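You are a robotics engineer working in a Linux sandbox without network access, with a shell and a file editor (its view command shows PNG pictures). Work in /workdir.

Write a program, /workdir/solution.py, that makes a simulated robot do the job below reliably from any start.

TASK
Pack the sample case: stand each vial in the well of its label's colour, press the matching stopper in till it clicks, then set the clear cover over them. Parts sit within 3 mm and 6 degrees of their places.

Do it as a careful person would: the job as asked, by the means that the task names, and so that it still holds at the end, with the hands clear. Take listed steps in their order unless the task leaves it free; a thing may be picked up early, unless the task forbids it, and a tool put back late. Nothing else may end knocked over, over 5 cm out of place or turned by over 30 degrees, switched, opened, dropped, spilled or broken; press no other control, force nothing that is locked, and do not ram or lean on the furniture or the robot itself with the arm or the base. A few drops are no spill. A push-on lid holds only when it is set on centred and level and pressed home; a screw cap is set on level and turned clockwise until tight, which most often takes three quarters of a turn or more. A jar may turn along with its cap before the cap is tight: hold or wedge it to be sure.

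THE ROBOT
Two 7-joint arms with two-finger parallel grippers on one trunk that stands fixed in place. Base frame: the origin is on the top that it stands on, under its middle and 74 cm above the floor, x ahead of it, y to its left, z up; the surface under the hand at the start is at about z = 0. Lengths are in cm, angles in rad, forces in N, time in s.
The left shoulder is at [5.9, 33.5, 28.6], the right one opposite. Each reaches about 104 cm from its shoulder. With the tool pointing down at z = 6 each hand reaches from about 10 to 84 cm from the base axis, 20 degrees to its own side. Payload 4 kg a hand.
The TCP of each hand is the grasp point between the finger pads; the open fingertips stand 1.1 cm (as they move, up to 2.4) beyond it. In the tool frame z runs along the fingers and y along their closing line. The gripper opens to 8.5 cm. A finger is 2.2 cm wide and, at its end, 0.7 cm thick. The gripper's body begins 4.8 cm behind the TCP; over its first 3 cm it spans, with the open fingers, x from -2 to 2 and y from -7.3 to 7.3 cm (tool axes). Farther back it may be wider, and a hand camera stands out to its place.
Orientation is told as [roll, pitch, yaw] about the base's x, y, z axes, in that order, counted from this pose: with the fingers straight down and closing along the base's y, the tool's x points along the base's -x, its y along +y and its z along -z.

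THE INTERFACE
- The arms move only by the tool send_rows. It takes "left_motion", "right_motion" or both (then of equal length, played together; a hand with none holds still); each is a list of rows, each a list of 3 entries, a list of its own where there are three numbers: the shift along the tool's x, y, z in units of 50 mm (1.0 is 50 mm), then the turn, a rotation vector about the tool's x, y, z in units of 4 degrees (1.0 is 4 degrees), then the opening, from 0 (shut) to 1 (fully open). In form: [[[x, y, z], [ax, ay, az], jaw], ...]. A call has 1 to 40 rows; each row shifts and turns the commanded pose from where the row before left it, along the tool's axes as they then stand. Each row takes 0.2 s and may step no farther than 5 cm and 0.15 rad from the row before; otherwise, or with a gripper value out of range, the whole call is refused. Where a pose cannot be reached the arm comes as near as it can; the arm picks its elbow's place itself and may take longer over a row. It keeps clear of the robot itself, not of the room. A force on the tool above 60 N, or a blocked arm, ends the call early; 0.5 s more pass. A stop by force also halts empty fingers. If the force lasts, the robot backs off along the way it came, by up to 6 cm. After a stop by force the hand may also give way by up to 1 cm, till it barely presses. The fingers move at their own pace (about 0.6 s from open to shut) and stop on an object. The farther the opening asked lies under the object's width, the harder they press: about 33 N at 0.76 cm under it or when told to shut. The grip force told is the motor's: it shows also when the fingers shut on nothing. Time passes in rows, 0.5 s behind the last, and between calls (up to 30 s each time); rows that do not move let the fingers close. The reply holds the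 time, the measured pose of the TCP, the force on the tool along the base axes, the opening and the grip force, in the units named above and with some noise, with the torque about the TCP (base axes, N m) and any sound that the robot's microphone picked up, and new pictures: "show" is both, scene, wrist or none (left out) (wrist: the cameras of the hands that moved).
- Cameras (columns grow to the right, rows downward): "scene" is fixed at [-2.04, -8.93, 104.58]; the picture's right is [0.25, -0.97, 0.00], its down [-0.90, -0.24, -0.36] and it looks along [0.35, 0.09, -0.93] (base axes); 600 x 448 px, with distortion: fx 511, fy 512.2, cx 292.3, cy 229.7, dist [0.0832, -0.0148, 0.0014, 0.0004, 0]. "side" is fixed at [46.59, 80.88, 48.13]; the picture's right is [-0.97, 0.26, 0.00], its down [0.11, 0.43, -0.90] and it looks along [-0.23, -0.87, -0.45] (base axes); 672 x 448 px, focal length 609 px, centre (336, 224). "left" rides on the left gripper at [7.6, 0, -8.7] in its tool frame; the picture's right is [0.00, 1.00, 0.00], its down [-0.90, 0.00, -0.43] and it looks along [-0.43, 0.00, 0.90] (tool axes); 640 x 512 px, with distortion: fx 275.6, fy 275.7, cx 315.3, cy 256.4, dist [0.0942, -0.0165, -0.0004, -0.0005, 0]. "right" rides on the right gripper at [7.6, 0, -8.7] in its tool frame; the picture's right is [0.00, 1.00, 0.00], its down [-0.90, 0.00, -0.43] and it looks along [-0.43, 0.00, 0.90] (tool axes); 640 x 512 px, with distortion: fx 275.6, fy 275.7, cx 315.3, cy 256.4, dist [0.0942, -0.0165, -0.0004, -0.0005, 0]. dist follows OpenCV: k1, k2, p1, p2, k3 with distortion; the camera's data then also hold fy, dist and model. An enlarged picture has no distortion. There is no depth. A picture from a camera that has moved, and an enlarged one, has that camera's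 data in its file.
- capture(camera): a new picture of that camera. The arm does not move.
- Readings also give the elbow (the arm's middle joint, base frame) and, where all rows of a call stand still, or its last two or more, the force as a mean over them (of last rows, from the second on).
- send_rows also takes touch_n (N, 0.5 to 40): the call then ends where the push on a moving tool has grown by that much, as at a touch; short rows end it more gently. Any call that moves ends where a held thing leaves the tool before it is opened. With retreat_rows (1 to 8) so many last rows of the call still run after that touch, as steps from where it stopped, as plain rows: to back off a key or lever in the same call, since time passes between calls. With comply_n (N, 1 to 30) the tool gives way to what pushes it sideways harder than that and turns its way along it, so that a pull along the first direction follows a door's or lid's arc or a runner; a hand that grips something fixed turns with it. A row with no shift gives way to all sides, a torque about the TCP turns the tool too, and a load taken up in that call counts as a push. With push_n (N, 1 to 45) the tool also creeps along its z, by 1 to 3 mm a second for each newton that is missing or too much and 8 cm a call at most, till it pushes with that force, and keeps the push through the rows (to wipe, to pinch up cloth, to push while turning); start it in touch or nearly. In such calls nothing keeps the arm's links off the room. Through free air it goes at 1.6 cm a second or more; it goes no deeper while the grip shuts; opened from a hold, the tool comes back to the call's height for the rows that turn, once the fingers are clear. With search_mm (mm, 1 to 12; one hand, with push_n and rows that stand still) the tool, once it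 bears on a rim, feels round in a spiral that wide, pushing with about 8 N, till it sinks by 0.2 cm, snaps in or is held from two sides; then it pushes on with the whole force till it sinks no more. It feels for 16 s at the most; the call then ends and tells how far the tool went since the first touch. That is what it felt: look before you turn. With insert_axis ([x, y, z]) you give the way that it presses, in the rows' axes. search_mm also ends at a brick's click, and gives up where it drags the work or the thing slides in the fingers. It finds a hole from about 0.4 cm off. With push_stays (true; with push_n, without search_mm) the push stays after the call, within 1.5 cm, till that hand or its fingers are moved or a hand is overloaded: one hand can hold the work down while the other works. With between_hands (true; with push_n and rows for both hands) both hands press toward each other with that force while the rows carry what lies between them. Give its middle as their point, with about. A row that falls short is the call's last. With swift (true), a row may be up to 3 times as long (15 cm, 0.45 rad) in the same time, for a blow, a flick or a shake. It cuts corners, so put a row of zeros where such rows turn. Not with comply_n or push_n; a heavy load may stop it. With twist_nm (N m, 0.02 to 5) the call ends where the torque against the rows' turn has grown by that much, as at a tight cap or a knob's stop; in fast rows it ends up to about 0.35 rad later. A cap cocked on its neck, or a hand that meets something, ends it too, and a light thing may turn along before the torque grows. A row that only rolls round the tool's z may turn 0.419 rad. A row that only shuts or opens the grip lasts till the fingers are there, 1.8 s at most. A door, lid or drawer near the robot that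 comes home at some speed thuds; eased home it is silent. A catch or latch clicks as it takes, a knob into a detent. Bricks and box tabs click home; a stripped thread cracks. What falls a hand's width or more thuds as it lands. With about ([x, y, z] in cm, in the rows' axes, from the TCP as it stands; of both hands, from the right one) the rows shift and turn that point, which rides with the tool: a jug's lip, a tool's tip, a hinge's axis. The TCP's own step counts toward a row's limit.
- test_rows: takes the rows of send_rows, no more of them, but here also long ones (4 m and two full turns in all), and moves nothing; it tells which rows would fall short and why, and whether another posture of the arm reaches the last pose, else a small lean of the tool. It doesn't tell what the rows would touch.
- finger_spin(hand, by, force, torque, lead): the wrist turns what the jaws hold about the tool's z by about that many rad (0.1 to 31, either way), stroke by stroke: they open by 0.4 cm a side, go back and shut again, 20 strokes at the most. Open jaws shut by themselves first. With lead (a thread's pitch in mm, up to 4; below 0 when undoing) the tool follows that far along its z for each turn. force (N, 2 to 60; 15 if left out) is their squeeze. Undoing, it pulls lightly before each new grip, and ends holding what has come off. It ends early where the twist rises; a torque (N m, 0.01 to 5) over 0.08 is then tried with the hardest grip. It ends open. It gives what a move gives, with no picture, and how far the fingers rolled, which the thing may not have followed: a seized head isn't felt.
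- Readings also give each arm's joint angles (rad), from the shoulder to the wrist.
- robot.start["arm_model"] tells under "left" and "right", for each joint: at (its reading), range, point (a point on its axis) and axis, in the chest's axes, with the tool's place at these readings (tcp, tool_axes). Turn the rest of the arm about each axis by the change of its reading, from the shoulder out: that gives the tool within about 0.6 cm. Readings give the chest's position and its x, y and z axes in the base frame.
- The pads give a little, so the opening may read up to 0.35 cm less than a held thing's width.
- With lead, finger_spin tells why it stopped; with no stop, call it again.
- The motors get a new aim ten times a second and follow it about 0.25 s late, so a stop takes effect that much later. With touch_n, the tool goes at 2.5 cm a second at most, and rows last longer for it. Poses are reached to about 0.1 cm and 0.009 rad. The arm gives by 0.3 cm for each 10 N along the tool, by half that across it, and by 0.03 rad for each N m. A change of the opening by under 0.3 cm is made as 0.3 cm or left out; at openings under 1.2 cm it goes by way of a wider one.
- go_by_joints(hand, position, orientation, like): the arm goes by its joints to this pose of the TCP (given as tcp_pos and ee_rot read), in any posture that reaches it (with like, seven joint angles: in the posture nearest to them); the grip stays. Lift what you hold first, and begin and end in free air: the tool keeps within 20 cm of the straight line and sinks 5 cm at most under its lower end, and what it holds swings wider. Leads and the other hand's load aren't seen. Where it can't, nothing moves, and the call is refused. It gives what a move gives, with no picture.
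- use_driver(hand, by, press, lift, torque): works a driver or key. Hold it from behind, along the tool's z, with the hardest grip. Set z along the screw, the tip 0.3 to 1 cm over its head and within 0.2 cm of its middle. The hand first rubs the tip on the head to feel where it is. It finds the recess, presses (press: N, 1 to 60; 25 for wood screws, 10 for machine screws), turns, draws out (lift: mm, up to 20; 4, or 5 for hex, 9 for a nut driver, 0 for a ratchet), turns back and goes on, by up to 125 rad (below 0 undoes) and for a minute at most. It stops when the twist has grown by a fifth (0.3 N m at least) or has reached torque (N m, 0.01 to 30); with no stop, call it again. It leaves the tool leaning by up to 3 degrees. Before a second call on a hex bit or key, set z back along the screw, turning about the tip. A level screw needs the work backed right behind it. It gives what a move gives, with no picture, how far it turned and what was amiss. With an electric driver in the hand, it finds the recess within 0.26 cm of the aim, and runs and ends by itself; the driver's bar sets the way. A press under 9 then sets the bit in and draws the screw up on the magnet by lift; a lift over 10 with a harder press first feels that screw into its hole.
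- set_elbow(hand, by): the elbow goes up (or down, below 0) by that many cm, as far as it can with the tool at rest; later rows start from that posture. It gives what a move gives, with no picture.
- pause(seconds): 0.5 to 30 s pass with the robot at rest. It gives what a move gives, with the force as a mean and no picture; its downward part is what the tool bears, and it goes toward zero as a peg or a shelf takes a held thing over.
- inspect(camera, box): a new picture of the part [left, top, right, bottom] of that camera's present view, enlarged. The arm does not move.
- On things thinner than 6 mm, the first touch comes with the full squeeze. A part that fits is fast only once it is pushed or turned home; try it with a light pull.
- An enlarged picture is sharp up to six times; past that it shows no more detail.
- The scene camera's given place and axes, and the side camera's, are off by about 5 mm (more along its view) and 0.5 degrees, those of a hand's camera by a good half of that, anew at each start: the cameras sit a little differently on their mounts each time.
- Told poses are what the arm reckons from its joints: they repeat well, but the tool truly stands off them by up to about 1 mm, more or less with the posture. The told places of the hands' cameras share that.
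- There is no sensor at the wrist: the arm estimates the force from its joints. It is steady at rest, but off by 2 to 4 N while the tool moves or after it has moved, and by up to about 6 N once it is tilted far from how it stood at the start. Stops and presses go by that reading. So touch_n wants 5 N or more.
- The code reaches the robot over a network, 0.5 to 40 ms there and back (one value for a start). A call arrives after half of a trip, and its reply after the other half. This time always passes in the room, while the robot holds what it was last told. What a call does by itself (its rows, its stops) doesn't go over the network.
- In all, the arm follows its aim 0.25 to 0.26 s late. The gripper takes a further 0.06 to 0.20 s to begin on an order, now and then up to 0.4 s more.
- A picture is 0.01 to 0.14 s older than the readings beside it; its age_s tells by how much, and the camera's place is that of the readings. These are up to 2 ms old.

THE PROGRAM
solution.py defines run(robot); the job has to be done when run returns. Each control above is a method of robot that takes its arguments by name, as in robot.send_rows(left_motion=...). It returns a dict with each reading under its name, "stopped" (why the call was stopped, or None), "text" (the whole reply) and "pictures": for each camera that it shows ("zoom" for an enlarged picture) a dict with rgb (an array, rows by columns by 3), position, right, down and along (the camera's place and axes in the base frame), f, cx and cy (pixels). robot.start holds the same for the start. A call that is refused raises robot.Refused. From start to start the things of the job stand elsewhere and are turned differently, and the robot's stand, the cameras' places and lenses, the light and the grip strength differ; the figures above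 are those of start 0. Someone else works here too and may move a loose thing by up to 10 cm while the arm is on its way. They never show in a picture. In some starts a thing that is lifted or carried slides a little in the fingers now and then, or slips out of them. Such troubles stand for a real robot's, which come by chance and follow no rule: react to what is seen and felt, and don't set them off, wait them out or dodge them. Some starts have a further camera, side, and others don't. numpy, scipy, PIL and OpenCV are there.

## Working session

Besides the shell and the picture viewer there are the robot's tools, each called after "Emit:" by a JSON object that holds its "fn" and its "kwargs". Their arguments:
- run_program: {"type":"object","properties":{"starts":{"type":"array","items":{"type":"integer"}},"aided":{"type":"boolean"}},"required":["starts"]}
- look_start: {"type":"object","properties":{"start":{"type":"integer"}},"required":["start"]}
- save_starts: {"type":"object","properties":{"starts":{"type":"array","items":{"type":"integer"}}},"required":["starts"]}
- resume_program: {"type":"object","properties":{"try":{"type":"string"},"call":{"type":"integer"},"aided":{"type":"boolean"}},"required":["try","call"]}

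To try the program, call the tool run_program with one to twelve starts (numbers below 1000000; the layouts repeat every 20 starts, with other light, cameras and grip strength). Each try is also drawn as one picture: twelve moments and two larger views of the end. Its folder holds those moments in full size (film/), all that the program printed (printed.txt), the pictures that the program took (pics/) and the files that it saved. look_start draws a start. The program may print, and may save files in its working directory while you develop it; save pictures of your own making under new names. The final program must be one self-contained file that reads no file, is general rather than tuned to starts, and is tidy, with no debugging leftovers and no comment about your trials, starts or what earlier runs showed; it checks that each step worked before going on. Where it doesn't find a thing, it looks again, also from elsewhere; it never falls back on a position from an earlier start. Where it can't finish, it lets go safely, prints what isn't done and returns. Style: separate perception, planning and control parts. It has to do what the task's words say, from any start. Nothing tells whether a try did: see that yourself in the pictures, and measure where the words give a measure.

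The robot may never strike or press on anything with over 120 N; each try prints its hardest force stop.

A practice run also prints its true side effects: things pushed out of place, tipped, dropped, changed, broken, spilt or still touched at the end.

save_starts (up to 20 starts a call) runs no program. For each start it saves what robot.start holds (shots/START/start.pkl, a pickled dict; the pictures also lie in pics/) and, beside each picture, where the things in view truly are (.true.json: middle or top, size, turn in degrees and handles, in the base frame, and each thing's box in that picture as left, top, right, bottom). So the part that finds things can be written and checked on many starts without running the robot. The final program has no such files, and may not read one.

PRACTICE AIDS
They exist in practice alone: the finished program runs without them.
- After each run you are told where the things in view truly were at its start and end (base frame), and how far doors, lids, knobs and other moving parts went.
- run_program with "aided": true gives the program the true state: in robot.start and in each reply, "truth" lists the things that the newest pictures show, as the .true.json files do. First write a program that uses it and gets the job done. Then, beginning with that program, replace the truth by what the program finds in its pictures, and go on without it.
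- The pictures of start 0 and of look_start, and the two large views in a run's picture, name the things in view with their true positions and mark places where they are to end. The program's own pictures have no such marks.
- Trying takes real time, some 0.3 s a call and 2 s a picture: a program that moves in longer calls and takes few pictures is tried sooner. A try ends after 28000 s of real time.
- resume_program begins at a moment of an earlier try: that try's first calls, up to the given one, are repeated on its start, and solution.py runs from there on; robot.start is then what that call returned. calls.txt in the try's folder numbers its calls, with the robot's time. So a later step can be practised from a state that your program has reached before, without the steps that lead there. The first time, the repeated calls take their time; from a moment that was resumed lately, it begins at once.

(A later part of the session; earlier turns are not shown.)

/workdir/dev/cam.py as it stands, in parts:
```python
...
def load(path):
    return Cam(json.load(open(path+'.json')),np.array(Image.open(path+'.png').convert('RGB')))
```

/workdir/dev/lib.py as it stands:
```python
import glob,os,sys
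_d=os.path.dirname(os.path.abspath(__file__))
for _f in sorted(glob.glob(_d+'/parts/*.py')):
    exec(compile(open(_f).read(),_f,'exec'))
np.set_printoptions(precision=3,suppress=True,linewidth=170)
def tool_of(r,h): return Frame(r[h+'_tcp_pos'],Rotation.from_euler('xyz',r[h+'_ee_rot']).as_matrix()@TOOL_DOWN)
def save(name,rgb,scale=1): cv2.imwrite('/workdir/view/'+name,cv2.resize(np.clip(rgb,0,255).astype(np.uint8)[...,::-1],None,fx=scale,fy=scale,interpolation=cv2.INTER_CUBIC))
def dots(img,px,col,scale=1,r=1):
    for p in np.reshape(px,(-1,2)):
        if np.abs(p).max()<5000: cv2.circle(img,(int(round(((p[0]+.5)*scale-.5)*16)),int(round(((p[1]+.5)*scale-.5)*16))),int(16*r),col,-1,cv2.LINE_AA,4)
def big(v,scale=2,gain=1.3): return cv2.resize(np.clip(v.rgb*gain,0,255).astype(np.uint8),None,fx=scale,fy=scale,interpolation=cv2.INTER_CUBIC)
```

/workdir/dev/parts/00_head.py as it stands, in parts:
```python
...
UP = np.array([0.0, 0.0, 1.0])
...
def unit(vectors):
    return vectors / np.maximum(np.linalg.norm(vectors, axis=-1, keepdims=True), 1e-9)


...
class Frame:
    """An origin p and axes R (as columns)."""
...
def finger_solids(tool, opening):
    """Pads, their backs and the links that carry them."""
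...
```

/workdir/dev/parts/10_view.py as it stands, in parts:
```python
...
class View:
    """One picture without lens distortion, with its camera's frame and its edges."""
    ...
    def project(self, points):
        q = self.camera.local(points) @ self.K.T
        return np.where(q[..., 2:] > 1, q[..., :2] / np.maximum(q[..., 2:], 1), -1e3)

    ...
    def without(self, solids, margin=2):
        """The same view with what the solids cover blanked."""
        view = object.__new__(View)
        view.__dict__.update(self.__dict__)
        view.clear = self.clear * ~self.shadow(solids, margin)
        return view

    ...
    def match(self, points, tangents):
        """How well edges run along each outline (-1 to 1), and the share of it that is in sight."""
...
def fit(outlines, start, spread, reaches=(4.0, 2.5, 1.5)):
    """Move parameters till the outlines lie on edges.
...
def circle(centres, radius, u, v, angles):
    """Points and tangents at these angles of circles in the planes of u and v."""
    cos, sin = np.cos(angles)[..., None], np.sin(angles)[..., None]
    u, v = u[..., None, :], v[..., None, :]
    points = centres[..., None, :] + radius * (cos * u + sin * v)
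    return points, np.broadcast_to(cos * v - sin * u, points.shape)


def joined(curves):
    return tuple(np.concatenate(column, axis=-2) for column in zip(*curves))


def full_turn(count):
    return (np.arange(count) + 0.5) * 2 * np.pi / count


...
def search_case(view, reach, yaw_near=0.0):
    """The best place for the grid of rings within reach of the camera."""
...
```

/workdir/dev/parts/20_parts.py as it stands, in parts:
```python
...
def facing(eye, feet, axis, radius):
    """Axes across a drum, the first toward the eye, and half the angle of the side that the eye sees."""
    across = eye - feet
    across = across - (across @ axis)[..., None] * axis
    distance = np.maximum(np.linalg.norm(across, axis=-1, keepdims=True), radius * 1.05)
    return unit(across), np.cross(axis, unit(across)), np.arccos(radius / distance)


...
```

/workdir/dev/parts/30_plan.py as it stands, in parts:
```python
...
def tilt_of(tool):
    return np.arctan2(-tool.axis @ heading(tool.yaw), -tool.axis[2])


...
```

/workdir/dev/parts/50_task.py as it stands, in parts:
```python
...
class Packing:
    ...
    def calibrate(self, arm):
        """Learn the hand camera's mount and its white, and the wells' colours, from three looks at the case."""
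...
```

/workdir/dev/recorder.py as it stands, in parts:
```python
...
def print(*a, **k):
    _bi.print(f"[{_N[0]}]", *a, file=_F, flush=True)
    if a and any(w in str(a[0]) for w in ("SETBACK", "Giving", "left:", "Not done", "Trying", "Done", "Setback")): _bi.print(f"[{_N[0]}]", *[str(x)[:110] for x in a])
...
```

```bash
cd /workdir && cat runs/007_start9/log.txt | head -30; python3 - <<'E'
import pickle,numpy as np
for s in range(20):
    d=pickle.load(open(f'shots/{s}/start.pkl','rb'))
    print(s,d['left_tcp_pos'],d['right_tcp_pos'],d['left_ee_rot'],d['right_ee_rot'],d['chest position'], d['left_joint angles'][6], d['right_joint angles'][6], list(d['pictures']))
E
```

```text
[0] Trying again: the left arm found no way.
[0] Trying again: the left arm found no way.
[0] Giving up: the left arm found no way.
Traceback (most recent call last):
  File "solution.py", line 1335, in run
    try: _real_run(_Rec(robot))
         ~~~~~~~~~^^^^^^^^^^^^^
  File "solution.py", line 1303, in run
    job.park(arm)
    ~~~~~~~~^^^^^
  File "solution.py", line 1049, in park
    self.travel(arm, [tool_frame(spot, arm.reach.bearing(spot) + twist) for twist in twists])
    ~~~~~~~~~~~^^^^^^^^^^^^^^^^^^^^^^^^^^^^^^^^^^^^^^^^^^^^^^^^^^^^^^^^^^^^^^^^^^^^^^^^^^^^^^
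  File "solution.py", line 1041, in travel
    raise Setback(f"the {arm.side} arm found no way")
<run_path>.Setback: the left arm found no way

0 [42.69, 17.02, 27.97] [48.49, -24.68, 30.12] [-0.002, 0.0, 0.0] [-0.002, -0.003, 0.002] [0.0, 0.01, 28.57] 2.512 2.409 ['scene', 'right', 'left', 'side']
1 [53.89, 7.11, 30.45] [43.11, -33.1, 26.84] [0.0, -0.003, -0.002] [0.0, -0.002, 0.0] [-0.02, -0.01, 28.57] 2.478 2.388 ['scene', 'right', 'left', 'side']
2 [41.82, 19.17, 34.73] [43.19, -15.82, 31.33] [0.0, 0.0, 0.002] [0.002, -0.002, 0.0] [-0.02, -0.0, 28.57] 2.66 2.499 ['scene', 'right', 'left', 'side']
3 [43.74, 14.18, 26.44] [50.7, -19.45, 25.07] [0.0, 0.0, 0.0] [0.0, 0.0, 0.002] [0.01, 0.02, 28.57] 2.431 2.468 ['scene', 'right', 'left', 'side']
4 [41.73, 19.33, 35.0] [44.74, -10.63, 30.0] [0.0, 0.0, 0.0] [0.0, 0.0, 0.0] [0.01, -0.01, 28.58] 2.669 2.417 ['scene', 'right', 'left', 'side']
5 [46.25, 28.56, 34.73] [44.61, -11.2, 32.07] [0.0, 0.0, 0.002] [0.0, 0.0, 0.002] [0.0, 0.01, 28.58] 2.766 2.45 ['scene', 'right', 'left', 'side']
6 [44.05, 13.12, 32.23] [47.75, -25.95, 33.67] [0.0, 0.0, 0.0] [0.003, 0.0, 0.0] [-0.0, -0.02, 28.59] 2.419 2.492 ['scene', 'right', 'left', 'side']
7 [46.45, 28.24, 27.93] [44.38, -11.86, 31.46] [0.0, 0.0, 0.002] [0.0, 0.0, 0.002] [0.01, -0.02, 28.57] 2.573 2.445 ['scene', 'right', 'left', 'side']
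8 [48.56, 24.27, 25.46] [49.59, -22.24, 26.89] [0.0, 0.0, -0.002] [0.002, -0.002, 0.003] [0.01, 0.01, 28.57] 2.665 2.417 ['scene', 'right', 'left', 'side']
9 [54.07, -5.47, 32.25] [37.75, -49.99, 31.34] [0.0, 0.0, 0.0] [0.002, 0.0, 0.0] [-0.0, -0.01, 28.58] 2.396 -2.55 ['scene', 'right', 'left', 'side']
10 [44.4, 11.99, 26.39] [45.92, -29.22, 27.83] [0.0, 0.0, 0.0] [0.002, -0.002, -0.002] [0.0, 0.03, 28.59] 2.442 2.464 ['scene', 'right', 'left', 'side']
11 [45.0, 9.39, 31.8] [48.18, -25.28, 27.44] [0.0, 0.0, 0.0] [0.002, -0.004, 0.002] [-0.0, 0.0, 28.58] 2.477 2.339 ['scene', 'right', 'left', 'side']
12 [53.83, 7.69, 31.53] [50.96, -28.95, 29.29] [0.0, -0.002, 0.0] [0.0, -0.002, -0.002] [0.0, -0.0, 28.58] 2.487 2.583 ['scene', 'right', 'left', 'side']
13 [40.41, 21.99, 31.21] [35.93, -11.07, 35.37] [-0.002, -0.002, 0.002] [-0.001, -0.003, 0.004] [-0.01, 0.01, 28.58] 2.655 2.443 ['scene', 'right', 'left', 'side']
14 [43.24, 15.5, 25.72] [48.17, -25.13, 31.8] [0.0, -0.004, 0.0] [0.0, 0.0, 0.002] [0.01, -0.0, 28.58] 2.461 2.484 ['scene', 'right', 'left', 'side']
15 [52.55, 45.99, 29.07] [37.64, -1.15, 32.36] [0.0, 0.0, 0.0] [0.0, 0.0, 0.0] [-0.01, -0.01, 28.57] -2.51 2.36 ['scene', 'right', 'left', 'side']
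16 [44.62, 31.05, 35.7] [45.78, -4.58, 26.19] [0.0, -0.002, 0.0] [0.0, 0.0, 0.0] [0.0, 0.01, 28.58] -2.803 2.438 ['scene', 'right', 'left', 'side']
17 [43.07, 16.23, 25.14] [49.84, -21.7, 28.17] [-0.001, -0.002, 0.001] [0.0, 0.0, 0.0] [-0.0, 0.01, 28.59] 2.445 2.473 ['scene', 'right', 'left', 'side']
18 [53.72, 8.47, 31.84] [46.38, -28.37, 27.17] [-0.002, 0.0, 0.002] [0.0, 0.0, 0.0] [-0.0, -0.0, 28.58] 2.475 2.325 ['scene', 'right', 'left', 'side']
19 [46.61, 41.94, 27.27] [37.57, -1.82, 28.74] [0.0, 0.002, 0.0] [0.0, -0.002, 0.002] [-0.01, -0.0, 28.58] -2.592 2.358 ['scene', 'right', 'left', 'side']
```

```bash
cd /workdir && cat > dev/rec.py <<'E'
import pickle,cv2,numpy as np
def load(run):
    out=[]
    with open(f'/workdir/runs/{run}/rec.pkl','rb') as f:
        while True:
            try: out.append(pickle.load(f))
            except EOFError: break
    return out
def pic(r,cam=None):
    p=r['pictures']; p=p[cam] if cam else list(p.values())[0]
    return {**p,'rgb':cv2.imdecode(p['rgb'],cv2.IMREAD_UNCHANGED)}
E
python3 - <<'E'
import sys; sys.path.insert(0,'dev')
from rec import *
R=load('007_start15')
print(len(R))
for i in (788,789,790,791,795,798):
    n,k,r=R[i]; print(i,n,{a:(b if not isinstance(b,list) else len(b)) for a,b in k.items()}, r.get('right_tcp_pos'), r.get('clock'))
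    print('   ',[ (t if isinstance(t,str) else t) for t in r.get('truth',[])][:3] if 'truth' in r else None)
print(R[788][2]['text'][:1500])
E
```

```text
881
788 capture {'camera': 'right'} None None
    [{'name': 'sample case', 'centre': [22.8, 6.6, 1.6], 'size': [20.0, 10.4, 3.2], 'yaw': 149.0, 'tilt': 0, 'foot_top_z': [0.0, 3.2]}, {'name': 'black vial', 'centre': [27.5, 1.1, 4.0], 'size': [2.4, 2.4, 5.5], 'yaw': -60.0, 'tilt': 0, 'foot_top_z': [1.2, 6.7]}, {'name': 'yellow vial', 'centre': [23.5, 3.4, 4.0], 'size': [2.4, 2.4, 5.5], 'yaw': 41.0, 'tilt': 0, 'foot_top_z': [1.2, 6.7]}]
789 send_rows {'right_motion': 20, 'touch_n': 8.0} [4.1, -11.18, 3.36] 1186.5
    [{'name': 'sample case', 'centre': [22.8, 6.6, 1.6], 'size': [20.0, 10.4, 3.2], 'yaw': 149.0, 'tilt': 0, 'foot_top_z': [0.0, 3.2]}, {'name': 'black vial', 'centre': [27.5, 1.1, 4.0], 'size': [2.4, 2.4, 5.5], 'yaw': -60.0, 'tilt': 0, 'foot_top_z': [1.2, 6.7]}, {'name': 'yellow vial', 'centre': [23.5, 3.4, 4.0], 'size': [2.4, 2.4, 5.5], 'yaw': 41.0, 'tilt': 0, 'foot_top_z': [1.2, 6.7]}]
790 send_rows {'right_motion': 3} [4.09, -11.19, 3.37] 1188.0
    [{'name': 'sample case', 'centre': [22.8, 6.6, 1.6], 'size': [20.0, 10.4, 3.2], 'yaw': 149.0, 'tilt': 0, 'foot_top_z': [0.0, 3.2]}, {'name': 'black vial', 'centre': [27.5, 1.1, 4.0], 'size': [2.4, 2.4, 5.5], 'yaw': -60.0, 'tilt': 0, 'foot_top_z': [1.2, 6.7]}, {'name': 'yellow vial', 'centre': [23.5, 3.4, 4.0], 'size': [2.4, 2.4, 5.5], 'yaw': 41.0, 'tilt': 0, 'foot_top_z': [1.2, 6.7]}]
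791 send_rows {'right_motion': 3} [4.1, -11.19, 3.37] 1189.5
    [{'name': 'sample case', 'centre': [22.8, 6.6, 1.6], 'size': [20.0, 10.4, 3.2], 'yaw': 149.0, 'tilt': 0, 'foot_top_z': [0.0, 3.2]}, {'name': 'black vial', 'centre': [27.5, 1.1, 4.0], 'size': [2.4, 2.4, 5.5], 'yaw': -60.0, 'tilt': 0, 'foot_top_z': [1.2, 6.7]}, {'name': 'yellow vial', 'centre': [23.5, 3.4, 4.0], 'size': [2.4, 2.4, 5.5], 'yaw': 41.0, 'tilt': 0, 'foot_top_z': [1.2, 6.7]}]
795 capture {'camera': 'right'} None None
    [{'name': 'sample case', 'centre': [22.8, 6.6, 1.6], 'size': [20.0, 10.4, 3.2], 'yaw': 149.0, 'tilt': 0, 'foot_top_z': [0.0, 3.2]}, {'name': 'black vial', 'centre': [27.5, 1.1, 4.0], 'size': [2.4, 2.4, 5.5], 'yaw': -60.0, 'tilt': 0, 'foot_top_z': [1.2, 6.7]}, {'name': 'yellow vial', 'centre': [23.5, 3.4, 4.0], 'size': [2.4, 2.4, 5.5], 'yaw': 41.0, 'tilt': 0, 'foot_top_z': [1.2, 6.7]}]
798 capture {'camera': 'right'} None None
    [{'name': 'sample case', 'centre': [22.8, 6.6, 1.6], 'size': [20.0, 10.4, 3.2], 'yaw': 149.0, 'tilt': 0, 'foot_top_z': [0.0, 3.2]}, {'name': 'black vial', 'centre': [27.5, 1.1, 4.0], 'size': [2.4, 2.4, 5.5], 'yaw': -60.0, 'tilt': 0, 'foot_top_z': [1.2, 6.7]}, {'name': 'yellow vial', 'centre': [23.5, 3.4, 4.0], 'size': [2.4, 2.4, 5.5], 'yaw': 41.0, 'tilt': 0, 'foot_top_z': [1.2, 6.7]}]
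taken
```

```bash
cd /workdir && python3 - <<'E'
import sys; sys.path.insert(0,'dev')
from rec import *
R=load('007_start15')
for i,(n,k,r) in enumerate(R[:200]):
    if n=='send_rows' and 'right_motion' in k: print(i,len(k['right_motion']),r['right_tcp_pos'],r['right_ee_rot'],'elbow',r['right_elbow'],r['right_joint angles'],bool(r['stopped']))
E
```

```text
4 11 [24.29, 6.22, 15.34] [-0.002, 0.002, 0.084] elbow [15.51, -16.5, 66.11] [1.08, 0.471, -0.072, 1.784, 0.04, 0.892, 2.056] False
7 17 [22.85, 6.26, 21.37] [0.002, 0.007, -1.424] elbow [9.39, -17.91, 67.69] [1.384, 0.374, 0.305, 1.726, -0.127, 1.054, 0.681] False
10 17 [21.48, 5.86, 15.2] [0.003, -0.003, -2.916] elbow [5.59, -12.88, 65.61] [1.621, 0.489, 0.614, 1.85, -0.349, 0.916, -0.62] False
13 15 [35.91, -25.98, 21.41] [0.002, -0.002, -2.956] elbow [10.1, -28.21, 70.19] [0.976, 0.138, 0.846, 2.084, -0.124, 0.97, 0.12] False
16 15 [36.02, -35.94, 21.32] [-0.002, 0.0, -1.686] elbow [10.9, -30.72, 70.31] [0.567, 0.115, 0.745, 2.098, -0.098, 0.962, 1.686] False
19 12 [21.92, -20.05, 21.23] [0.003, 0.005, -2.496] elbow [2.29, -36.9, 70.3] [0.707, -0.127, 0.023, 2.313, 0.009, 0.949, -0.045] False
22 11 [24.85, -39.02, 23.42] [0.0, -0.253, -2.948] elbow [6.49, -33.49, 70.7] [0.291, 0.0, 0.469, 2.152, 0.098, 1.227, 0.328] False
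25 16 [46.07, -20.02, 21.41] [-0.004, 0.003, 1.915] elbow [18.61, -23.19, 67.52] [0.7, 0.38, 0.531, 1.749, -0.213, 1.066, -1.323] False
28 24 [11.38, -11.15, 23.51] [0.003, -0.248, -1.845] elbow [8.11, -29.81, 70.51] [1.126, 0.094, -0.209, 2.049, 0.012, 1.248, -0.047] False
31 17 [14.81, -47.06, 23.36] [0.004, -0.251, 2.929] elbow [-0.31, -34.8, 70.11] [0.164, -0.168, 0.82, 2.257, 0.241, 1.241, 0.318] False
34 17 [26.05, -30.12, 21.37] [0.0, 0.0, 1.348] elbow [0.5, -33.4, 70.33] [-0.033, -0.129, -0.147, 2.307, -0.024, 0.963, -1.892] False
37 24 [34.04, -3.94, 21.48] [0.0, 0.0, -2.386] elbow [20.7, -28.0, 67.71] [0.368, 0.387, -0.586, 1.768, 0.241, 1.059, -0.284] False
40 15 [34.1, -40.03, 25.85] [-0.005, -0.002, 2.901] elbow [6.59, -33.81, 70.71] [-0.386, 0.023, -0.134, 2.004, -0.002, 1.117, 0.012] False
89 9 [36.06, -26.02, 21.3] [0.002, 0.002, -2.957] elbow [11.58, -34.1, 70.3] [-0.096, 0.14, -0.36, 2.053, 0.061, 0.956, -0.112] False
92 15 [36.08, -35.98, 21.25] [-0.004, 0.0, -1.681] elbow [10.39, -36.2, 70.31] [-0.508, 0.136, -0.45, 2.065, 0.072, 0.958, 1.48] False
95 12 [22.05, -19.99, 21.26] [0.0, 0.0, -2.497] elbow [-0.01, -33.41, 70.2] [-0.049, -0.133, -0.628, 2.288, -0.094, 0.963, 0.124] False
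98 10 [24.77, -38.97, 23.53] [0.003, -0.248, -2.946] elbow [6.09, -33.61, 70.71] [-0.384, 0.01, -0.213, 2.136, 0.098, 1.227, 0.323] False
101 16 [46.17, -20.12, 21.26] [0.0, 0.002, 1.911] elbow [20.91, -30.48, 67.8] [0.201, 0.37, -0.147, 1.728, 0.063, 1.049, -1.599] False
104 24 [11.37, -11.25, 23.58] [-0.006, -0.248, -1.841] elbow [12.1, -30.69, 70.19] [0.487, 0.168, -0.929, 2.033, 0.103, 1.255, -0.169] False
107 17 [14.73, -47.06, 23.46] [-0.003, -0.246, 2.925] elbow [2.48, -31.1, 70.5] [-0.634, -0.098, 0.134, 2.238, 0.147, 1.216, 0.483] False
110 17 [25.95, -30.09, 21.21] [0.0, 0.0, 1.349] elbow [0.2, -29.7, 70.11] [-0.607, -0.15, -0.634, 2.3, -0.108, 0.965, -1.752] False
113 24 [34.05, -3.92, 21.22] [-0.002, -0.003, -2.381] elbow [28.31, -32.29, 64.3] [0.07, 0.572, -1.11, 1.761, 0.552, 1.166, -0.585] False
116 13 [48.07, -33.97, 21.33] [0.0, 0.003, -1.604] elbow [25.71, -55.42, 58.2] [-0.813, 0.803, -1.415, 1.707, 0.812, 1.363, 0.789] False
119 18 [15.97, -5.92, 21.15] [0.0, 0.0, -0.867] elbow [27.31, -32.31, 64.89] [0.087, 0.545, -1.583, 2.089, 0.606, 1.14, 0.321] False
122 17 [33.9, -39.99, 26.12] [0.003, 0.0, -2.487] elbow [7.2, -54.79, 64.6] [-1.457, 0.56, -1.759, 1.983, 0.572, 1.319, 0.162] False
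162 9 [36.09, -26.06, 21.3] [0.002, 0.0, -2.957] elbow [16.09, -44.81, 67.7] [-0.796, 0.391, -1.316, 2.035, 0.442, 1.049, -0.546] False
165 15 [36.24, -34.91, 21.32] [0.0, -0.002, -1.824] elbow [16.71, -57.89, 60.81] [-1.119, 0.716, -1.679, 2.047, 0.749, 1.285, 0.466] True
167 11 [22.14, -19.86, 21.32] [-0.003, 0.002, -2.505] elbow [9.41, -43.08, 69.3] [-1.11, 0.267, -1.974, 2.278, 0.291, 0.988, -0.401] False
170 10 [24.84, -39.03, 23.43] [0.0, -0.253, -2.948] elbow [7.29, -51.09, 66.61] [-1.431, 0.459, -1.66, 2.112, 0.44, 1.372, -0.258] False
173 16 [45.97, -20.01, 21.39] [-0.003, 0.004, 1.916] elbow [24.2, -38.11, 66.22] [-0.236, 0.478, -0.798, 1.717, 0.382, 1.105, -1.906] False
176 24 [11.41, -11.22, 23.44] [-0.002, -0.25, -1.843] elbow [29.39, -29.1, 63.39] [0.216, 0.613, -1.637, 2.03, 0.469, 1.41, -0.77] False
179 17 [24.61, -32.48, 23.56] [0.003, -0.244, -2.688] elbow [19.4, -57.42, 60.08] [-1.021, 0.737, -1.887, 2.138, 0.56, 1.539, -0.681] True
181 11 [26.18, -33.49, 23.43] [0.011, -0.223, -2.635] elbow [19.7, -58.2, 59.38] [-1.025, 0.764, -1.885, 2.122, 0.613, 1.56, -0.625] True
183 23 [25.97, -29.98, 21.28] [0.0, -0.002, 1.349] elbow [2.3, -41.2, 69.7] [-1.831, 0.225, -2.101, 2.293, 0.234, 0.974, -2.206] False
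186 24 [34.02, -4.05, 21.3] [0.0, 0.002, -2.384] elbow [9.72, -17.09, 67.39] [-1.902, -0.387, -2.464, 1.777, -0.274, 1.072, 0.29] False
189 13 [48.09, -33.95, 21.33] [-0.002, 0.004, -1.604] elbow [21.59, -26.0, 67.11] [-2.817, -0.408, -2.576, 1.719, -0.244, 1.087, 1.857] False
192 18 [16.01, -5.96, 21.16] [0.0, -0.005, -0.869] elbow [4.19, -28.6, 70.41] [-1.55, -0.099, -2.651, 2.105, -0.051, 0.951, 1.199] False
195 17 [34.03, -39.94, 26.01] [-0.003, -0.003, -2.48] elbow [8.29, -28.21, 70.31] [-2.269, -0.108, -1.866, 1.979, -0.112, 1.136, 1.11] False
```

```bash
cd /workdir && python3 - <<'E'
import sys; sys.path.insert(0,'dev')
from rec import *
for run in ('007_start15','007_start0','007_start1'):
    R=load(run)
    last={}
    print(run)
    for i,(n,k,r) in enumerate(R):
        if not isinstance(r,dict): continue
        for t in r.get('truth',[]):
            c=np.array(t['centre'])
            if t['name'] in last and np.linalg.norm(c-last[t['name']][0])>0.15 and ('stopper' in t['name'] or 'case' in t['name'] or 'cover' in t['name']) and run[-2:]=='15': print(i,n,t['name'],last[t['name']][0],'->',c,t['tilt'],t['yaw'], 'prev seen',last[t['name']][1])
            last[t['name']]=(c,i)
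    print(list(last))
E
python3 - <<'E'
import sys; sys.path.insert(0,'/workdir/dev')
from rec import *
R=load('007_start15')
for i in (43,45,48,51,54): 
    r=R[i][2]
    if 'left_tcp_pos' in r: print(i,r['left_tcp_pos'],r['left_joint angles'])
import json
print(json.dumps(R[0][2]['arm_model'])[:2500])
E
```

```text
007_start15
686 send_rows green stopper [ 41.5 -15.5   1. ] -> [19.5  5.8  9.4] 2 31.0 prev seen 685
689 send_rows green stopper [19.5  5.8  9.4] -> [19.7  5.8  7.1] 3 31.0 prev seen 688
690 send_rows green stopper [19.7  5.8  7.1] -> [19.7  5.9  6.9] 3 31.0 prev seen 689
724 send_rows orange stopper [  5.6 -24.2   1. ] -> [25.8  7.4  9.6] 0 65.0 prev seen 723
727 send_rows orange stopper [25.8  7.3  9.6] -> [26.2  7.2  7.7] 0 65.0 prev seen 726
728 send_rows orange stopper [26.2  7.2  7.7] -> [26.1  7.2  9.2] 1 65.0 prev seen 727
730 send_rows orange stopper [26.1  7.2  9.2] -> [26.1  7.2  9.5] 0 65.0 prev seen 729
733 send_rows orange stopper [26.1  7.2  9.5] -> [26.1  7.1  7.7] 1 65.0 prev seen 732
734 send_rows orange stopper [26.1  7.1  7.7] -> [25.9  7.5  7.1] 2 65.0 prev seen 733
747 send_rows red stopper [ 22.7 -19.7   1.4] -> [15.5  8.2  9.9] 0 -140.0 prev seen 746
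750 send_rows red stopper [15.5  8.2  9.9] -> [15.8  8.4  7.7] 0 -140.0 prev seen 749
751 send_rows red stopper [15.8  8.4  7.7] -> [15.8  8.4  9.2] 0 -140.0 prev seen 750
753 send_rows red stopper [15.8  8.4  9.2] -> [15.7  8.3  9.8] 0 -140.0 prev seen 752
756 send_rows red stopper [15.7  8.3  9.8] -> [15.7  8.5  7.7] 0 -140.0 prev seen 755
757 send_rows red stopper [15.7  8.5  7.7] -> [15.6  8.1  7. ] 1 -140.0 prev seen 756
770 send_rows purple stopper [ 13.9 -25.9   1.4] -> [29.6  5.1  9.9] 2 -135.0 prev seen 769
773 send_rows purple stopper [29.6  5.1  9.9] -> [29.7  5.3  7.7] 5 -137.0 prev seen 772
774 send_rows purple stopper [29.7  5.3  7.7] -> [29.6  5.2  9.2] 5 -137.0 prev seen 773
776 send_rows purple stopper [29.6  5.2  9.2] -> [29.7  5.1  9.8] 5 -137.0 prev seen 775
779 send_rows purple stopper [29.7  5.1  9.8] -> [29.5  5.3  7.7] 5 -137.0 prev seen 778
780 send_rows purple stopper [29.5  5.3  7.7] -> [30.1  4.8  7.1] 4 -137.0 prev seen 779
781 send_rows purple stopper [30.1  4.8  7.1] -> [30.1  5.   7. ] 4 -137.0 prev seen 780
789 send_rows black stopper [  2.8 -11.    1. ] -> [ -4.2 -10.7   1. ] 0 -51.0 prev seen 788
['sample case', 'black vial', 'yellow vial', 'green vial', 'red vial', 'purple vial', 'orange vial', 'white vial', 'blue vial', 'case cover', 'black stopper', 'yellow stopper', 'green stopper', 'red stopper', 'purple stopper', 'orange stopper']
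007_start0
['sample case', 'black vial', 'yellow vial', 'green vial', 'red vial', 'purple vial', 'orange vial', 'white vial', 'blue vial', 'case cover', 'black stopper', 'yellow stopper', 'green stopper', 'red stopper', 'purple stopper', 'orange stopper']
007_start1
['sample case', 'black vial', 'yellow vial', 'green vial', 'red vial', 'purple vial', 'orange vial', 'white vial', 'blue vial', 'case cover', 'black stopper', 'yellow stopper', 'green stopper', 'red stopper', 'purple stopper', 'orange stopper']
45 [22.77, 6.51, 21.37] [0.778, 0.143, -0.257, 2.04, 0.049, 0.962, 0.485]
48 [24.23, 6.73, 15.26] [0.579, 0.293, -0.463, 2.128, 0.183, 0.759, 1.89]
51 [36.04, 25.98, 21.33] [0.361, 0.115, 0.148, 2.07, -0.019, 0.951, -0.014]
54 [35.99, 35.89, 21.31] [0.033, 0.106, 0.152, 2.082, -0.023, 0.96, 1.583]
{"left": {"at": [0.26477, 0.52883, 0.90862, 1.37811, -0.41364, 1.43065, -2.50926], "range": [[-3.05433, 3.05433], [-2.19911, 2.19911], [-3.05433, 3.05433], [0.03491, 2.53073], [-3.05433, 3.05433], [-2.04204, 2.04204], [-3.05433, 3.05433]], "point": [[6.0, 33.0, -12.83], [6.14, 33.52, 0.0], [16.55, 31.36, 18.17], [27.11, 28.09, 36.08], [44.07, 39.8, 32.93], [52.54, 45.98, 31.45], [52.57, 45.98, 14.71]], "axis": [[0.0, 0.0, -1.0], [0.2617, 0.9651, 0.0], [0.4869, -0.132, 0.8634], [-0.4963, 0.7716, 0.3979], [0.7987, 0.5855, -0.1391], [-0.5912, 0.8065, -0.0001], [0.0006, 0.0003, -1.0]], "slides": [false, false, false, false, false, false, false], "tcp": [52.57, 45.98, 0.5], "tool_axes": [[-1.0, -0.0002, -0.0006], [-0.0002, 1.0, 0.0003], [0.0006, 0.0003, -1.0]]}, "right": {"at": [0.79465, 0.33545, 0.01326, 1.39504, -0.00436, 1.4118, 2.36038], "range": [[-3.05433, 3.05433], [-2.19911, 2.19911], [-3.05433, 3.05433], [0.03491, 2.53073], [-3.05433, 3.05433], [-2.04204, 2.04204], [-3.05433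, 3.05433]], "point": [[6.0, -33.0, -12.83], [6.38, -33.38, 0.0], [11.69, -28.88, 19.87], [16.09, -23.49, 39.73], [30.25, -8.54, 36.42], [37.66, -1.16, 34.73], [37.64, -1.16, 17.99]], "axis": [[0.0, 0.0, 1.0], [-0.7136, 0.7005, 0.0], [-0.2306, -0.2349, -0.9443], [-0.7048, 0.7094, -0.0044], [-0.7009, -0.6953, 0.159], [-0.7043, 0.7099, 0.0], [0.0005, 0.0005, 1.0]], "slides": [false, false, false, false, false, false, false], "tcp": [37.64, -1.17, 3.78], "tool_axes": [[-1.0, -0.0002, 0.0005], [-0.0002, 1.0, -0.0005], [-0.0005, -0.0005, -1.0]]}}
```

```bash
cd /workdir && python3 - <<'E'
import sys; sys.path.insert(0,'dev')
from rec import *
R=load('007_start15')
def T(i,name):
    for t in R[i][2].get('truth',[]):
        if t['name']==name: return t['centre'],t['tilt'],t['yaw']
for c,idx in (('green',(687,689,691,693)),('orange',(725,727,731,733,734,736,738,739)),('red',(748,750,756,757,759,762)),('purple',(771,773,779,780,782,785))):
    for i in idx:
        r=R[i][2]
        print(c,i,R[i][0],r.get('right_tcp_pos'),r.get('right_ee_rot'),'stopper',T(i,c+' stopper'),'vial',T(i,c+' vial'),'case',T(i,'sample case'))
E
grep -n "  case" runs/007_start15/log.txt | sed -n '15,60p'
```

```text
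green 687 inspect None None stopper ([19.5, 5.8, 9.4], 2, 31.0) vial ([19.7, 5.8, 4.0], 0, 174.0) case ([22.8, 6.5, 1.6], 0, 149.0)
green 689 send_rows [19.82, 5.85, 9.62] [-0.002, -0.002, -2.618] stopper ([19.7, 5.8, 7.1], 3, 31.0) vial ([19.7, 5.8, 3.9], 0, 174.0) case ([22.8, 6.5, 1.6], 0, 149.0)
green 691 send_rows [19.84, 5.93, 9.39] [-0.005, 0.002, -2.618] stopper ([19.7, 5.9, 6.9], 2, 31.0) vial ([19.7, 5.9, 3.9], 1, 173.0) case ([22.8, 6.6, 1.6], 0, 149.0)
green 693 send_rows [19.73, 5.83, 13.33] [-0.003, 0.002, -2.618] stopper ([19.6, 5.8, 6.9], 0, 31.0) vial ([19.6, 5.8, 4.0], 0, 173.0) case ([22.8, 6.6, 1.6], 0, 149.0)
orange 725 inspect None None stopper ([25.8, 7.4, 9.6], 0, 65.0) vial ([25.9, 7.4, 4.0], 0, -6.0) case ([22.8, 6.6, 1.6], 0, 149.0)
orange 727 send_rows [25.0, 7.89, 10.27] [-0.004, -0.597, -0.52] stopper ([26.2, 7.2, 7.7], 0, 65.0) vial ([25.9, 7.4, 4.0], 0, -6.0) case ([22.8, 6.6, 1.6], 0, 149.0)
orange 731 inspect None None stopper ([26.1, 7.2, 9.5], 0, 65.0) vial ([25.9, 7.4, 4.0], 0, -6.0) case ([22.8, 6.6, 1.6], 0, 149.0)
orange 733 send_rows [24.92, 7.86, 10.26] [-0.005, -0.606, -0.522] stopper ([26.1, 7.1, 7.7], 1, 65.0) vial ([25.9, 7.4, 4.0], 0, -6.0) case ([22.8, 6.6, 1.6], 0, 149.0)
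orange 734 send_rows [24.79, 8.24, 9.61] [-0.014, -0.599, -0.518] stopper ([25.9, 7.5, 7.1], 2, 65.0) vial ([26.0, 7.4, 4.0], 1, -3.0) case ([22.8, 6.6, 1.6], 0, 149.0)
orange 736 send_rows [24.86, 8.29, 9.42] [-0.014, -0.607, -0.524] stopper ([26.0, 7.5, 6.9], 2, 65.0) vial ([26.0, 7.4, 3.9], 2, -2.0) case ([22.8, 6.6, 1.6], 0, 149.0)
orange 738 send_rows [24.81, 8.28, 13.34] [-0.01, -0.599, -0.525] stopper ([26.0, 7.4, 6.9], 0, 65.0) vial ([26.0, 7.4, 4.0], 0, -2.0) case ([22.8, 6.6, 1.6], 0, 149.0)
orange 739 capture None None stopper ([26.0, 7.4, 6.9], 0, 65.0) vial ([26.0, 7.4, 4.0], 0, -2.0) case ([22.8, 6.6, 1.6], 0, 149.0)
red 748 inspect None None stopper ([15.5, 8.2, 9.9], 0, -140.0) vial ([15.7, 8.1, 4.0], 0, -42.0) case ([22.8, 6.6, 1.6], 0, 149.0)
red 750 send_rows [15.82, 9.41, 9.76] [0.002, -0.599, -1.567] stopper ([15.8, 8.4, 7.7], 0, -140.0) vial ([15.7, 8.1, 3.9], 0, -42.0) case ([22.8, 6.6, 1.6], 0, 149.0)
red 756 send_rows [15.71, 9.48, 9.75] [0.0, -0.602, -1.567] stopper ([15.7, 8.5, 7.7], 0, -140.0) vial ([15.7, 8.1, 4.0], 0, -42.0) case ([22.8, 6.6, 1.6], 0, 149.0)
red 757 send_rows [15.58, 9.15, 9.09] [0.012, -0.609, -1.573] stopper ([15.6, 8.1, 7.0], 1, -140.0) vial ([15.6, 8.1, 4.0], 0, -41.0) case ([22.8, 6.6, 1.6], 0, 149.0)
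red 759 send_rows [15.61, 9.26, 8.91] [0.014, -0.616, -1.574] stopper ([15.6, 8.2, 6.9], 1, -140.0) vial ([15.6, 8.2, 3.9], 1, -41.0) case ([22.8, 6.6, 1.6], 0, 149.0)
red 762 capture None None stopper ([15.7, 8.1, 6.9], 0, -140.0) vial ([15.7, 8.1, 4.0], 0, -41.0) case ([22.8, 6.6, 1.6], 0, 149.0)
purple 771 inspect None None stopper ([29.6, 5.1, 9.9], 2, -135.0) vial ([29.8, 5.0, 4.0], 0, -76.0) case ([22.8, 6.6, 1.6], 0, 149.0)
purple 773 send_rows [28.95, 5.9, 9.67] [0.003, -0.6, -0.699] stopper ([29.7, 5.3, 7.7], 5, -137.0) vial ([29.9, 5.0, 4.0], 0, -75.0) case ([22.8, 6.6, 1.6], 0, 149.0)
purple 779 send_rows [28.8, 5.94, 9.69] [-0.009, -0.601, -0.691] stopper ([29.5, 5.3, 7.7], 5, -137.0) vial ([29.9, 5.0, 4.0], 0, -75.0) case ([22.8, 6.6, 1.6], 0, 149.0)
purple 780 send_rows [29.36, 5.45, 9.05] [0.0, -0.609, -0.7] stopper ([30.1, 4.8, 7.1], 4, -137.0) vial ([30.0, 4.9, 4.0], 2, -76.0) case ([22.8, 6.6, 1.6], 0, 149.0)
purple 782 send_rows [29.34, 5.64, 8.83] [0.003, -0.614, -0.702] stopper ([30.0, 5.0, 6.9], 2, -138.0) vial ([30.0, 5.0, 3.9], 1, -77.0) case ([22.8, 6.6, 1.6], 0, 149.0)
purple 785 capture None None stopper ([29.9, 5.1, 6.9], 0, -138.0) vial ([29.9, 5.1, 4.0], 0, -77.0) case ([22.8, 6.6, 1.6], 0, 149.0)
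409:[650]   case [22.73  6.58  0.  ] -0.5444 0.57 0.55
411:[654]   case [22.75  6.57  0.  ] -0.5453 0.46 0.47
418:[666]   case [22.75  6.69  0.  ] -0.5343 0.64 0.61
421:[672]   case [22.74  6.67  0.  ] -0.5346 0.67 0.62
427:[678]   case [22.75  6.67  0.  ] -0.5348 0.63 0.61
434:[688]   case [22.75  6.65  0.  ] -0.5355 0.74 0.67
439:[694]   case [22.74  6.64  0.  ] -0.5354 0.78 0.7
446:[704]   case [22.69  6.61  0.  ] -0.5358 0.48 0.46
449:[710]   case [22.7   6.61  0.  ] -0.5371 0.46 0.44
454:[716]   case [22.71  6.59  0.  ] -0.5363 0.48 0.45
461:[726]   case [22.84  6.57  0.  ] -0.5356 0.28 0.25
464:[732]   case [22.84  6.56  0.  ] -0.5338 0.27 0.24
471:[739]   case [22.81  6.58  0.  ] -0.5353 0.28 0.24
478:[749]   case [22.79  6.58  0.  ] -0.5343 0.23 0.2
481:[755]   case [22.82  6.58  0.  ] -0.5335 0.22 0.2
488:[762]   case [22.8   6.57  0.  ] -0.5348 0.25 0.22
495:[772]   case [22.85  6.57  0.  ] -0.5392 0.22 0.19
498:[778]   case [22.84  6.58  0.  ] -0.5384 0.2 0.18
505:[785]   case [22.82  6.53  0.  ] -0.5326 0.23 0.2
```

```bash
cd /workdir && python3 - <<'E'
import sys; sys.path.insert(0,'dev')
from rec import *
from lib import *
R=load('007_start15')
ims=[]
for i in (662,684,700,722,745,768):
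    p=pic(R[i][2]); ims.append(p['rgb']); print(i,p['rgb'].shape,p['f'],p['cx'],p['cy'])
a=np.vstack([np.hstack(ims[:3]),np.hstack(ims[3:])])
save('a.png',a.astype(float)*1.3,0.85)
E
```

```text
662 (512, 640, 3) 989.0 320.9 148.1
684 (512, 640, 3) 989.0 320.9 148.1
700 (512, 640, 3) 989.0 320.9 148.1
722 (512, 640, 3) 989.0 320.9 148.1
745 (512, 640, 3) 989.0 320.9 148.1
768 (512, 640, 3) 989.0 320.9 148.1
```

View /workdir/view/a.png

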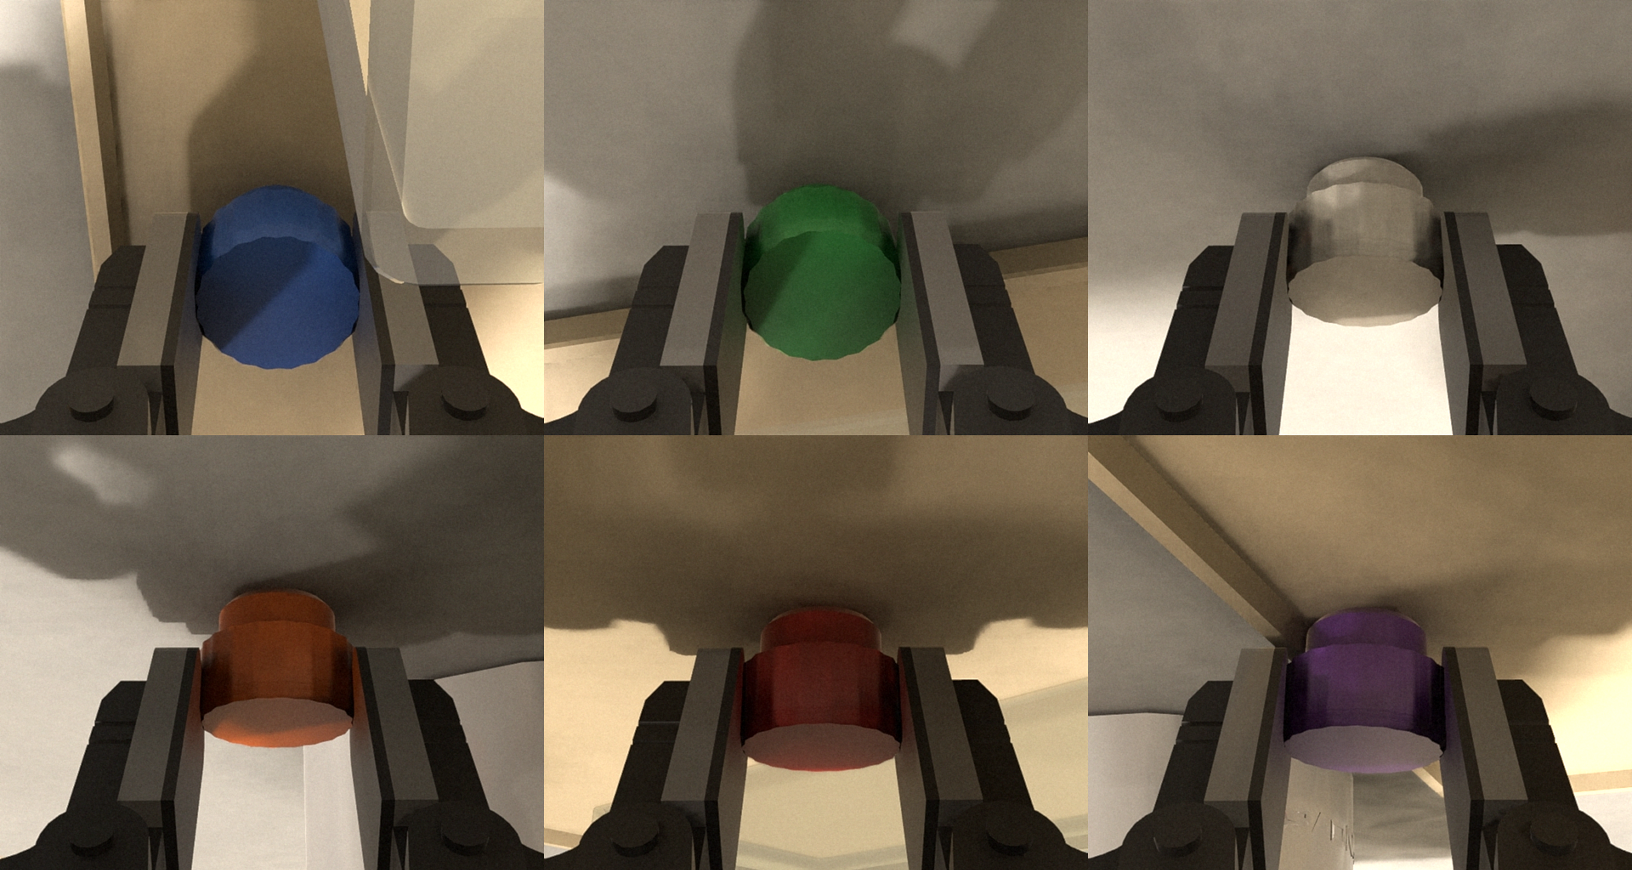

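```bash
cd /workdir && cat > dev/cal.py <<'E'
import os,pickle
from rec import *
from lib import *
def mounts(run,R):
    f=f'/workdir/runs/{run}/mounts.pkl'
    if os.path.exists(f): d=pickle.load(open(f,'rb')); return {k:Frame(*v) for k,v in d.items()}
    out={}
    for side in ('left','right'):
        idx=[i for i,(n,k,r) in enumerate(R) if n=='capture' and k['camera']==side][:3]
        views=[View(pic(R[i][2])) for i in idx]
        cases=[search_case(views[0],30)]; cases+= [search_case(v,30,cases[0].yaw) for v in views[1:]]
        out[side]=calibrate(views,cases)[0]
    pickle.dump({k:(v.p,v.R) for k,v in out.items()},open(f,'wb')); return out
def readings(R,i):
    while 'left_tcp_pos' not in R[i][2]: i-=1
    return R[i][2]
def truth(R,i,name):
    for t in R[i][2].get('truth',[]):
        if t['name']==name: return t
def view_of(R,i,M):
    side=R[i][1]['camera']; v=View(pic(R[i][2])); 
    if side in M: v.camera=v.camera@M[side]
    return v
E
cat > dev/t_geo.py <<'E'
import sys; sys.path.insert(0,'/workdir/dev')
from cal import *
data=[]
for run in ('007_start15','007_start0','007_start1'):
    R=load(run); M=mounts(run,R); print(run,{k:v.p for k,v in M.items()})
    for i,(n,k,r) in enumerate(R):
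        if n=='inspect' and k['camera']=='right':
            rd=readings(R,i); tool=tool_of(rd,'right')
            if tool.p[2]>5: continue
            ts=[t for t in r['truth'] if 'stopper' in t['name'] and np.linalg.norm(np.array(t['centre'])-tool.p)<4]
            if not ts: continue
            v=view_of(R,i,M).without(finger_solids(tool,rd['right_opening']+0.1),1)
            data.append((run,i,v,tool,ts[0]))
def outline(v,foot,g):
    r,lo,hi,rp,pl=g
    u,w,half=facing(v.camera.p,foot,UP,r)
    c=[circle(foot+hi*UP,r,u,w,full_turn(90)),circle(foot+lo*UP,r,u,w,half*np.linspace(-.9,.9,50))]
    ray=unit(v.camera.p-foot)
    if ray[2]<0.75: c.append(circle(foot+pl*UP,rp,u,w,half*np.linspace(-.6,.6,30)))
    return joined(c)
ims=[]
for run,i,v,tool,t in data:
    foot=np.array(t['centre'])-UP; 
    q=fit(lambda q:[(v,*outline(v,np.array([q[0],q[1],foot[2]]),q[2:]))],(*foot[:2],1.26,.8,2.0,1.0,0.0),(.2,.2,.1,.2,.0001,.1,.1),(14,9,6,4))
    f=np.array([q[0],q[1],foot[2]])
    print(run,i,t['name'],foot,'tilt',round(tilt_of(tool),2),'d(tool)',((f-foot)@tool.R).round(2),q[2:].round(3),round(float(v.match(*outline(v,f,q[2:]))[0]),2))
    im=big(v,1); dots(im,v.project(outline(v,f,q[2:])[0]),(0,255,255)); ims.append(im[130:470,170:480])
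save('a.png',np.vstack([np.hstack(ims[j:j+5]) for j in (0,5,10)]))
E
python3 dev/t_geo.py
```

```text
007_start15 {'left': array([ 0.039, -0.255,  0.42 ]), 'right': array([ 0.007, -0.008, -0.211])}
007_start0 {'left': array([-0.031, -0.153, -0.393]), 'right': array([0.13 , 0.038, 0.168])}
007_start1 {'left': array([-0.164,  0.065,  0.07 ]), 'right': array([-0.292,  0.074, -0.367])}
007_start15 684 green stopper [ 41.5 -15.5   0. ] tilt -0.0 d(tool) [-0.08 -0.05 -0.  ] [1.229 0.688 2.    1.    0.   ] 0.58
007_start15 722 orange stopper [  5.6 -24.2   0. ] tilt -0.6 d(tool) [-0.2  -0.1   0.14] [ 1.206  0.723  2.     1.043 -0.078] 0.66
007_start15 745 red stopper [ 22.7 -19.7   0.4] tilt -0.6 d(tool) [-0.19  0.13  0.13] [1.215 0.723 2.    0.949 0.006] 0.71
007_start15 768 purple stopper [ 13.9 -25.9   0.4] tilt -0.6 d(tool) [-0.3  -0.09  0.2 ] [ 1.256  0.756  2.     0.958 -0.004] 0.47
007_start0 175 green stopper [ 35.8 -22.8   0.5] tilt -0.0 d(tool) [ 0.06 -0.03 -0.  ] [1.184 0.658 2.    1.    0.   ] 0.56
007_start0 215 yellow stopper [ 31.6 -41.2   0.4] tilt 0.0 d(tool) [-0.  0.  0.] [1.183 0.603 2.    1.    0.   ] 0.57
007_start0 247 red stopper [ 47.4 -18.9   0. ] tilt 0.0 d(tool) [0.05 0.   0.  ] [1.189 0.583 2.    1.    0.   ] 0.66
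007_start0 263 orange stopper [ 29.  -33.    0.5] tilt -0.15 d(tool) [ 0.   -0.06 -0.  ] [1.219 0.804 2.    1.    0.   ] 0.45
007_start0 279 black stopper [ 16.1 -24.2   0. ] tilt -0.45 d(tool) [ 0.05 -0.05 -0.02] [1.178 0.731 2.    0.922 0.13 ] 0.63
007_start0 302 purple stopper [ 18.9 -34.    0. ] tilt -0.45 d(tool) [ 0.02 -0.04 -0.01] [1.178 0.732 2.    0.914 0.066] 0.61
007_start1 193 yellow stopper [ 34.9 -54.9   0.5] tilt -0.0 d(tool) [-0.07  0.04  0.  ] [1.187 0.631 2.    1.    0.   ] 0.81
007_start1 215 orange stopper [ 20.5 -55.5   0. ] tilt 0.0 d(tool) [-0.07  0.07  0.  ] [1.189 0.594 2.    1.    0.   ] 0.84
007_start1 230 green stopper [ 32.  -33.8   0.4] tilt 0.0 d(tool) [-0.12 -0.05  0.  ] [1.19  0.633 2.    1.    0.   ] 0.75
007_start1 246 red stopper [ 35.1 -28.4   0. ] tilt 0.0 d(tool) [-0.05 -0.06 -0.  ] [1.265 0.983 2.    1.    0.   ] 0.7
007_start1 262 purple stopper [ 28.8 -29.3   0. ] tilt -0.15 d(tool) [-0.14 -0.02  0.02] [1.187 0.67  2.    1.    0.   ] 0.81
007_start1 309 black stopper [ 12.  -41.6   0. ] tilt -0.6 d(tool) [-0.26  0.11  0.18] [ 1.202  0.732  2.     1.134 -0.204] 0.71
```

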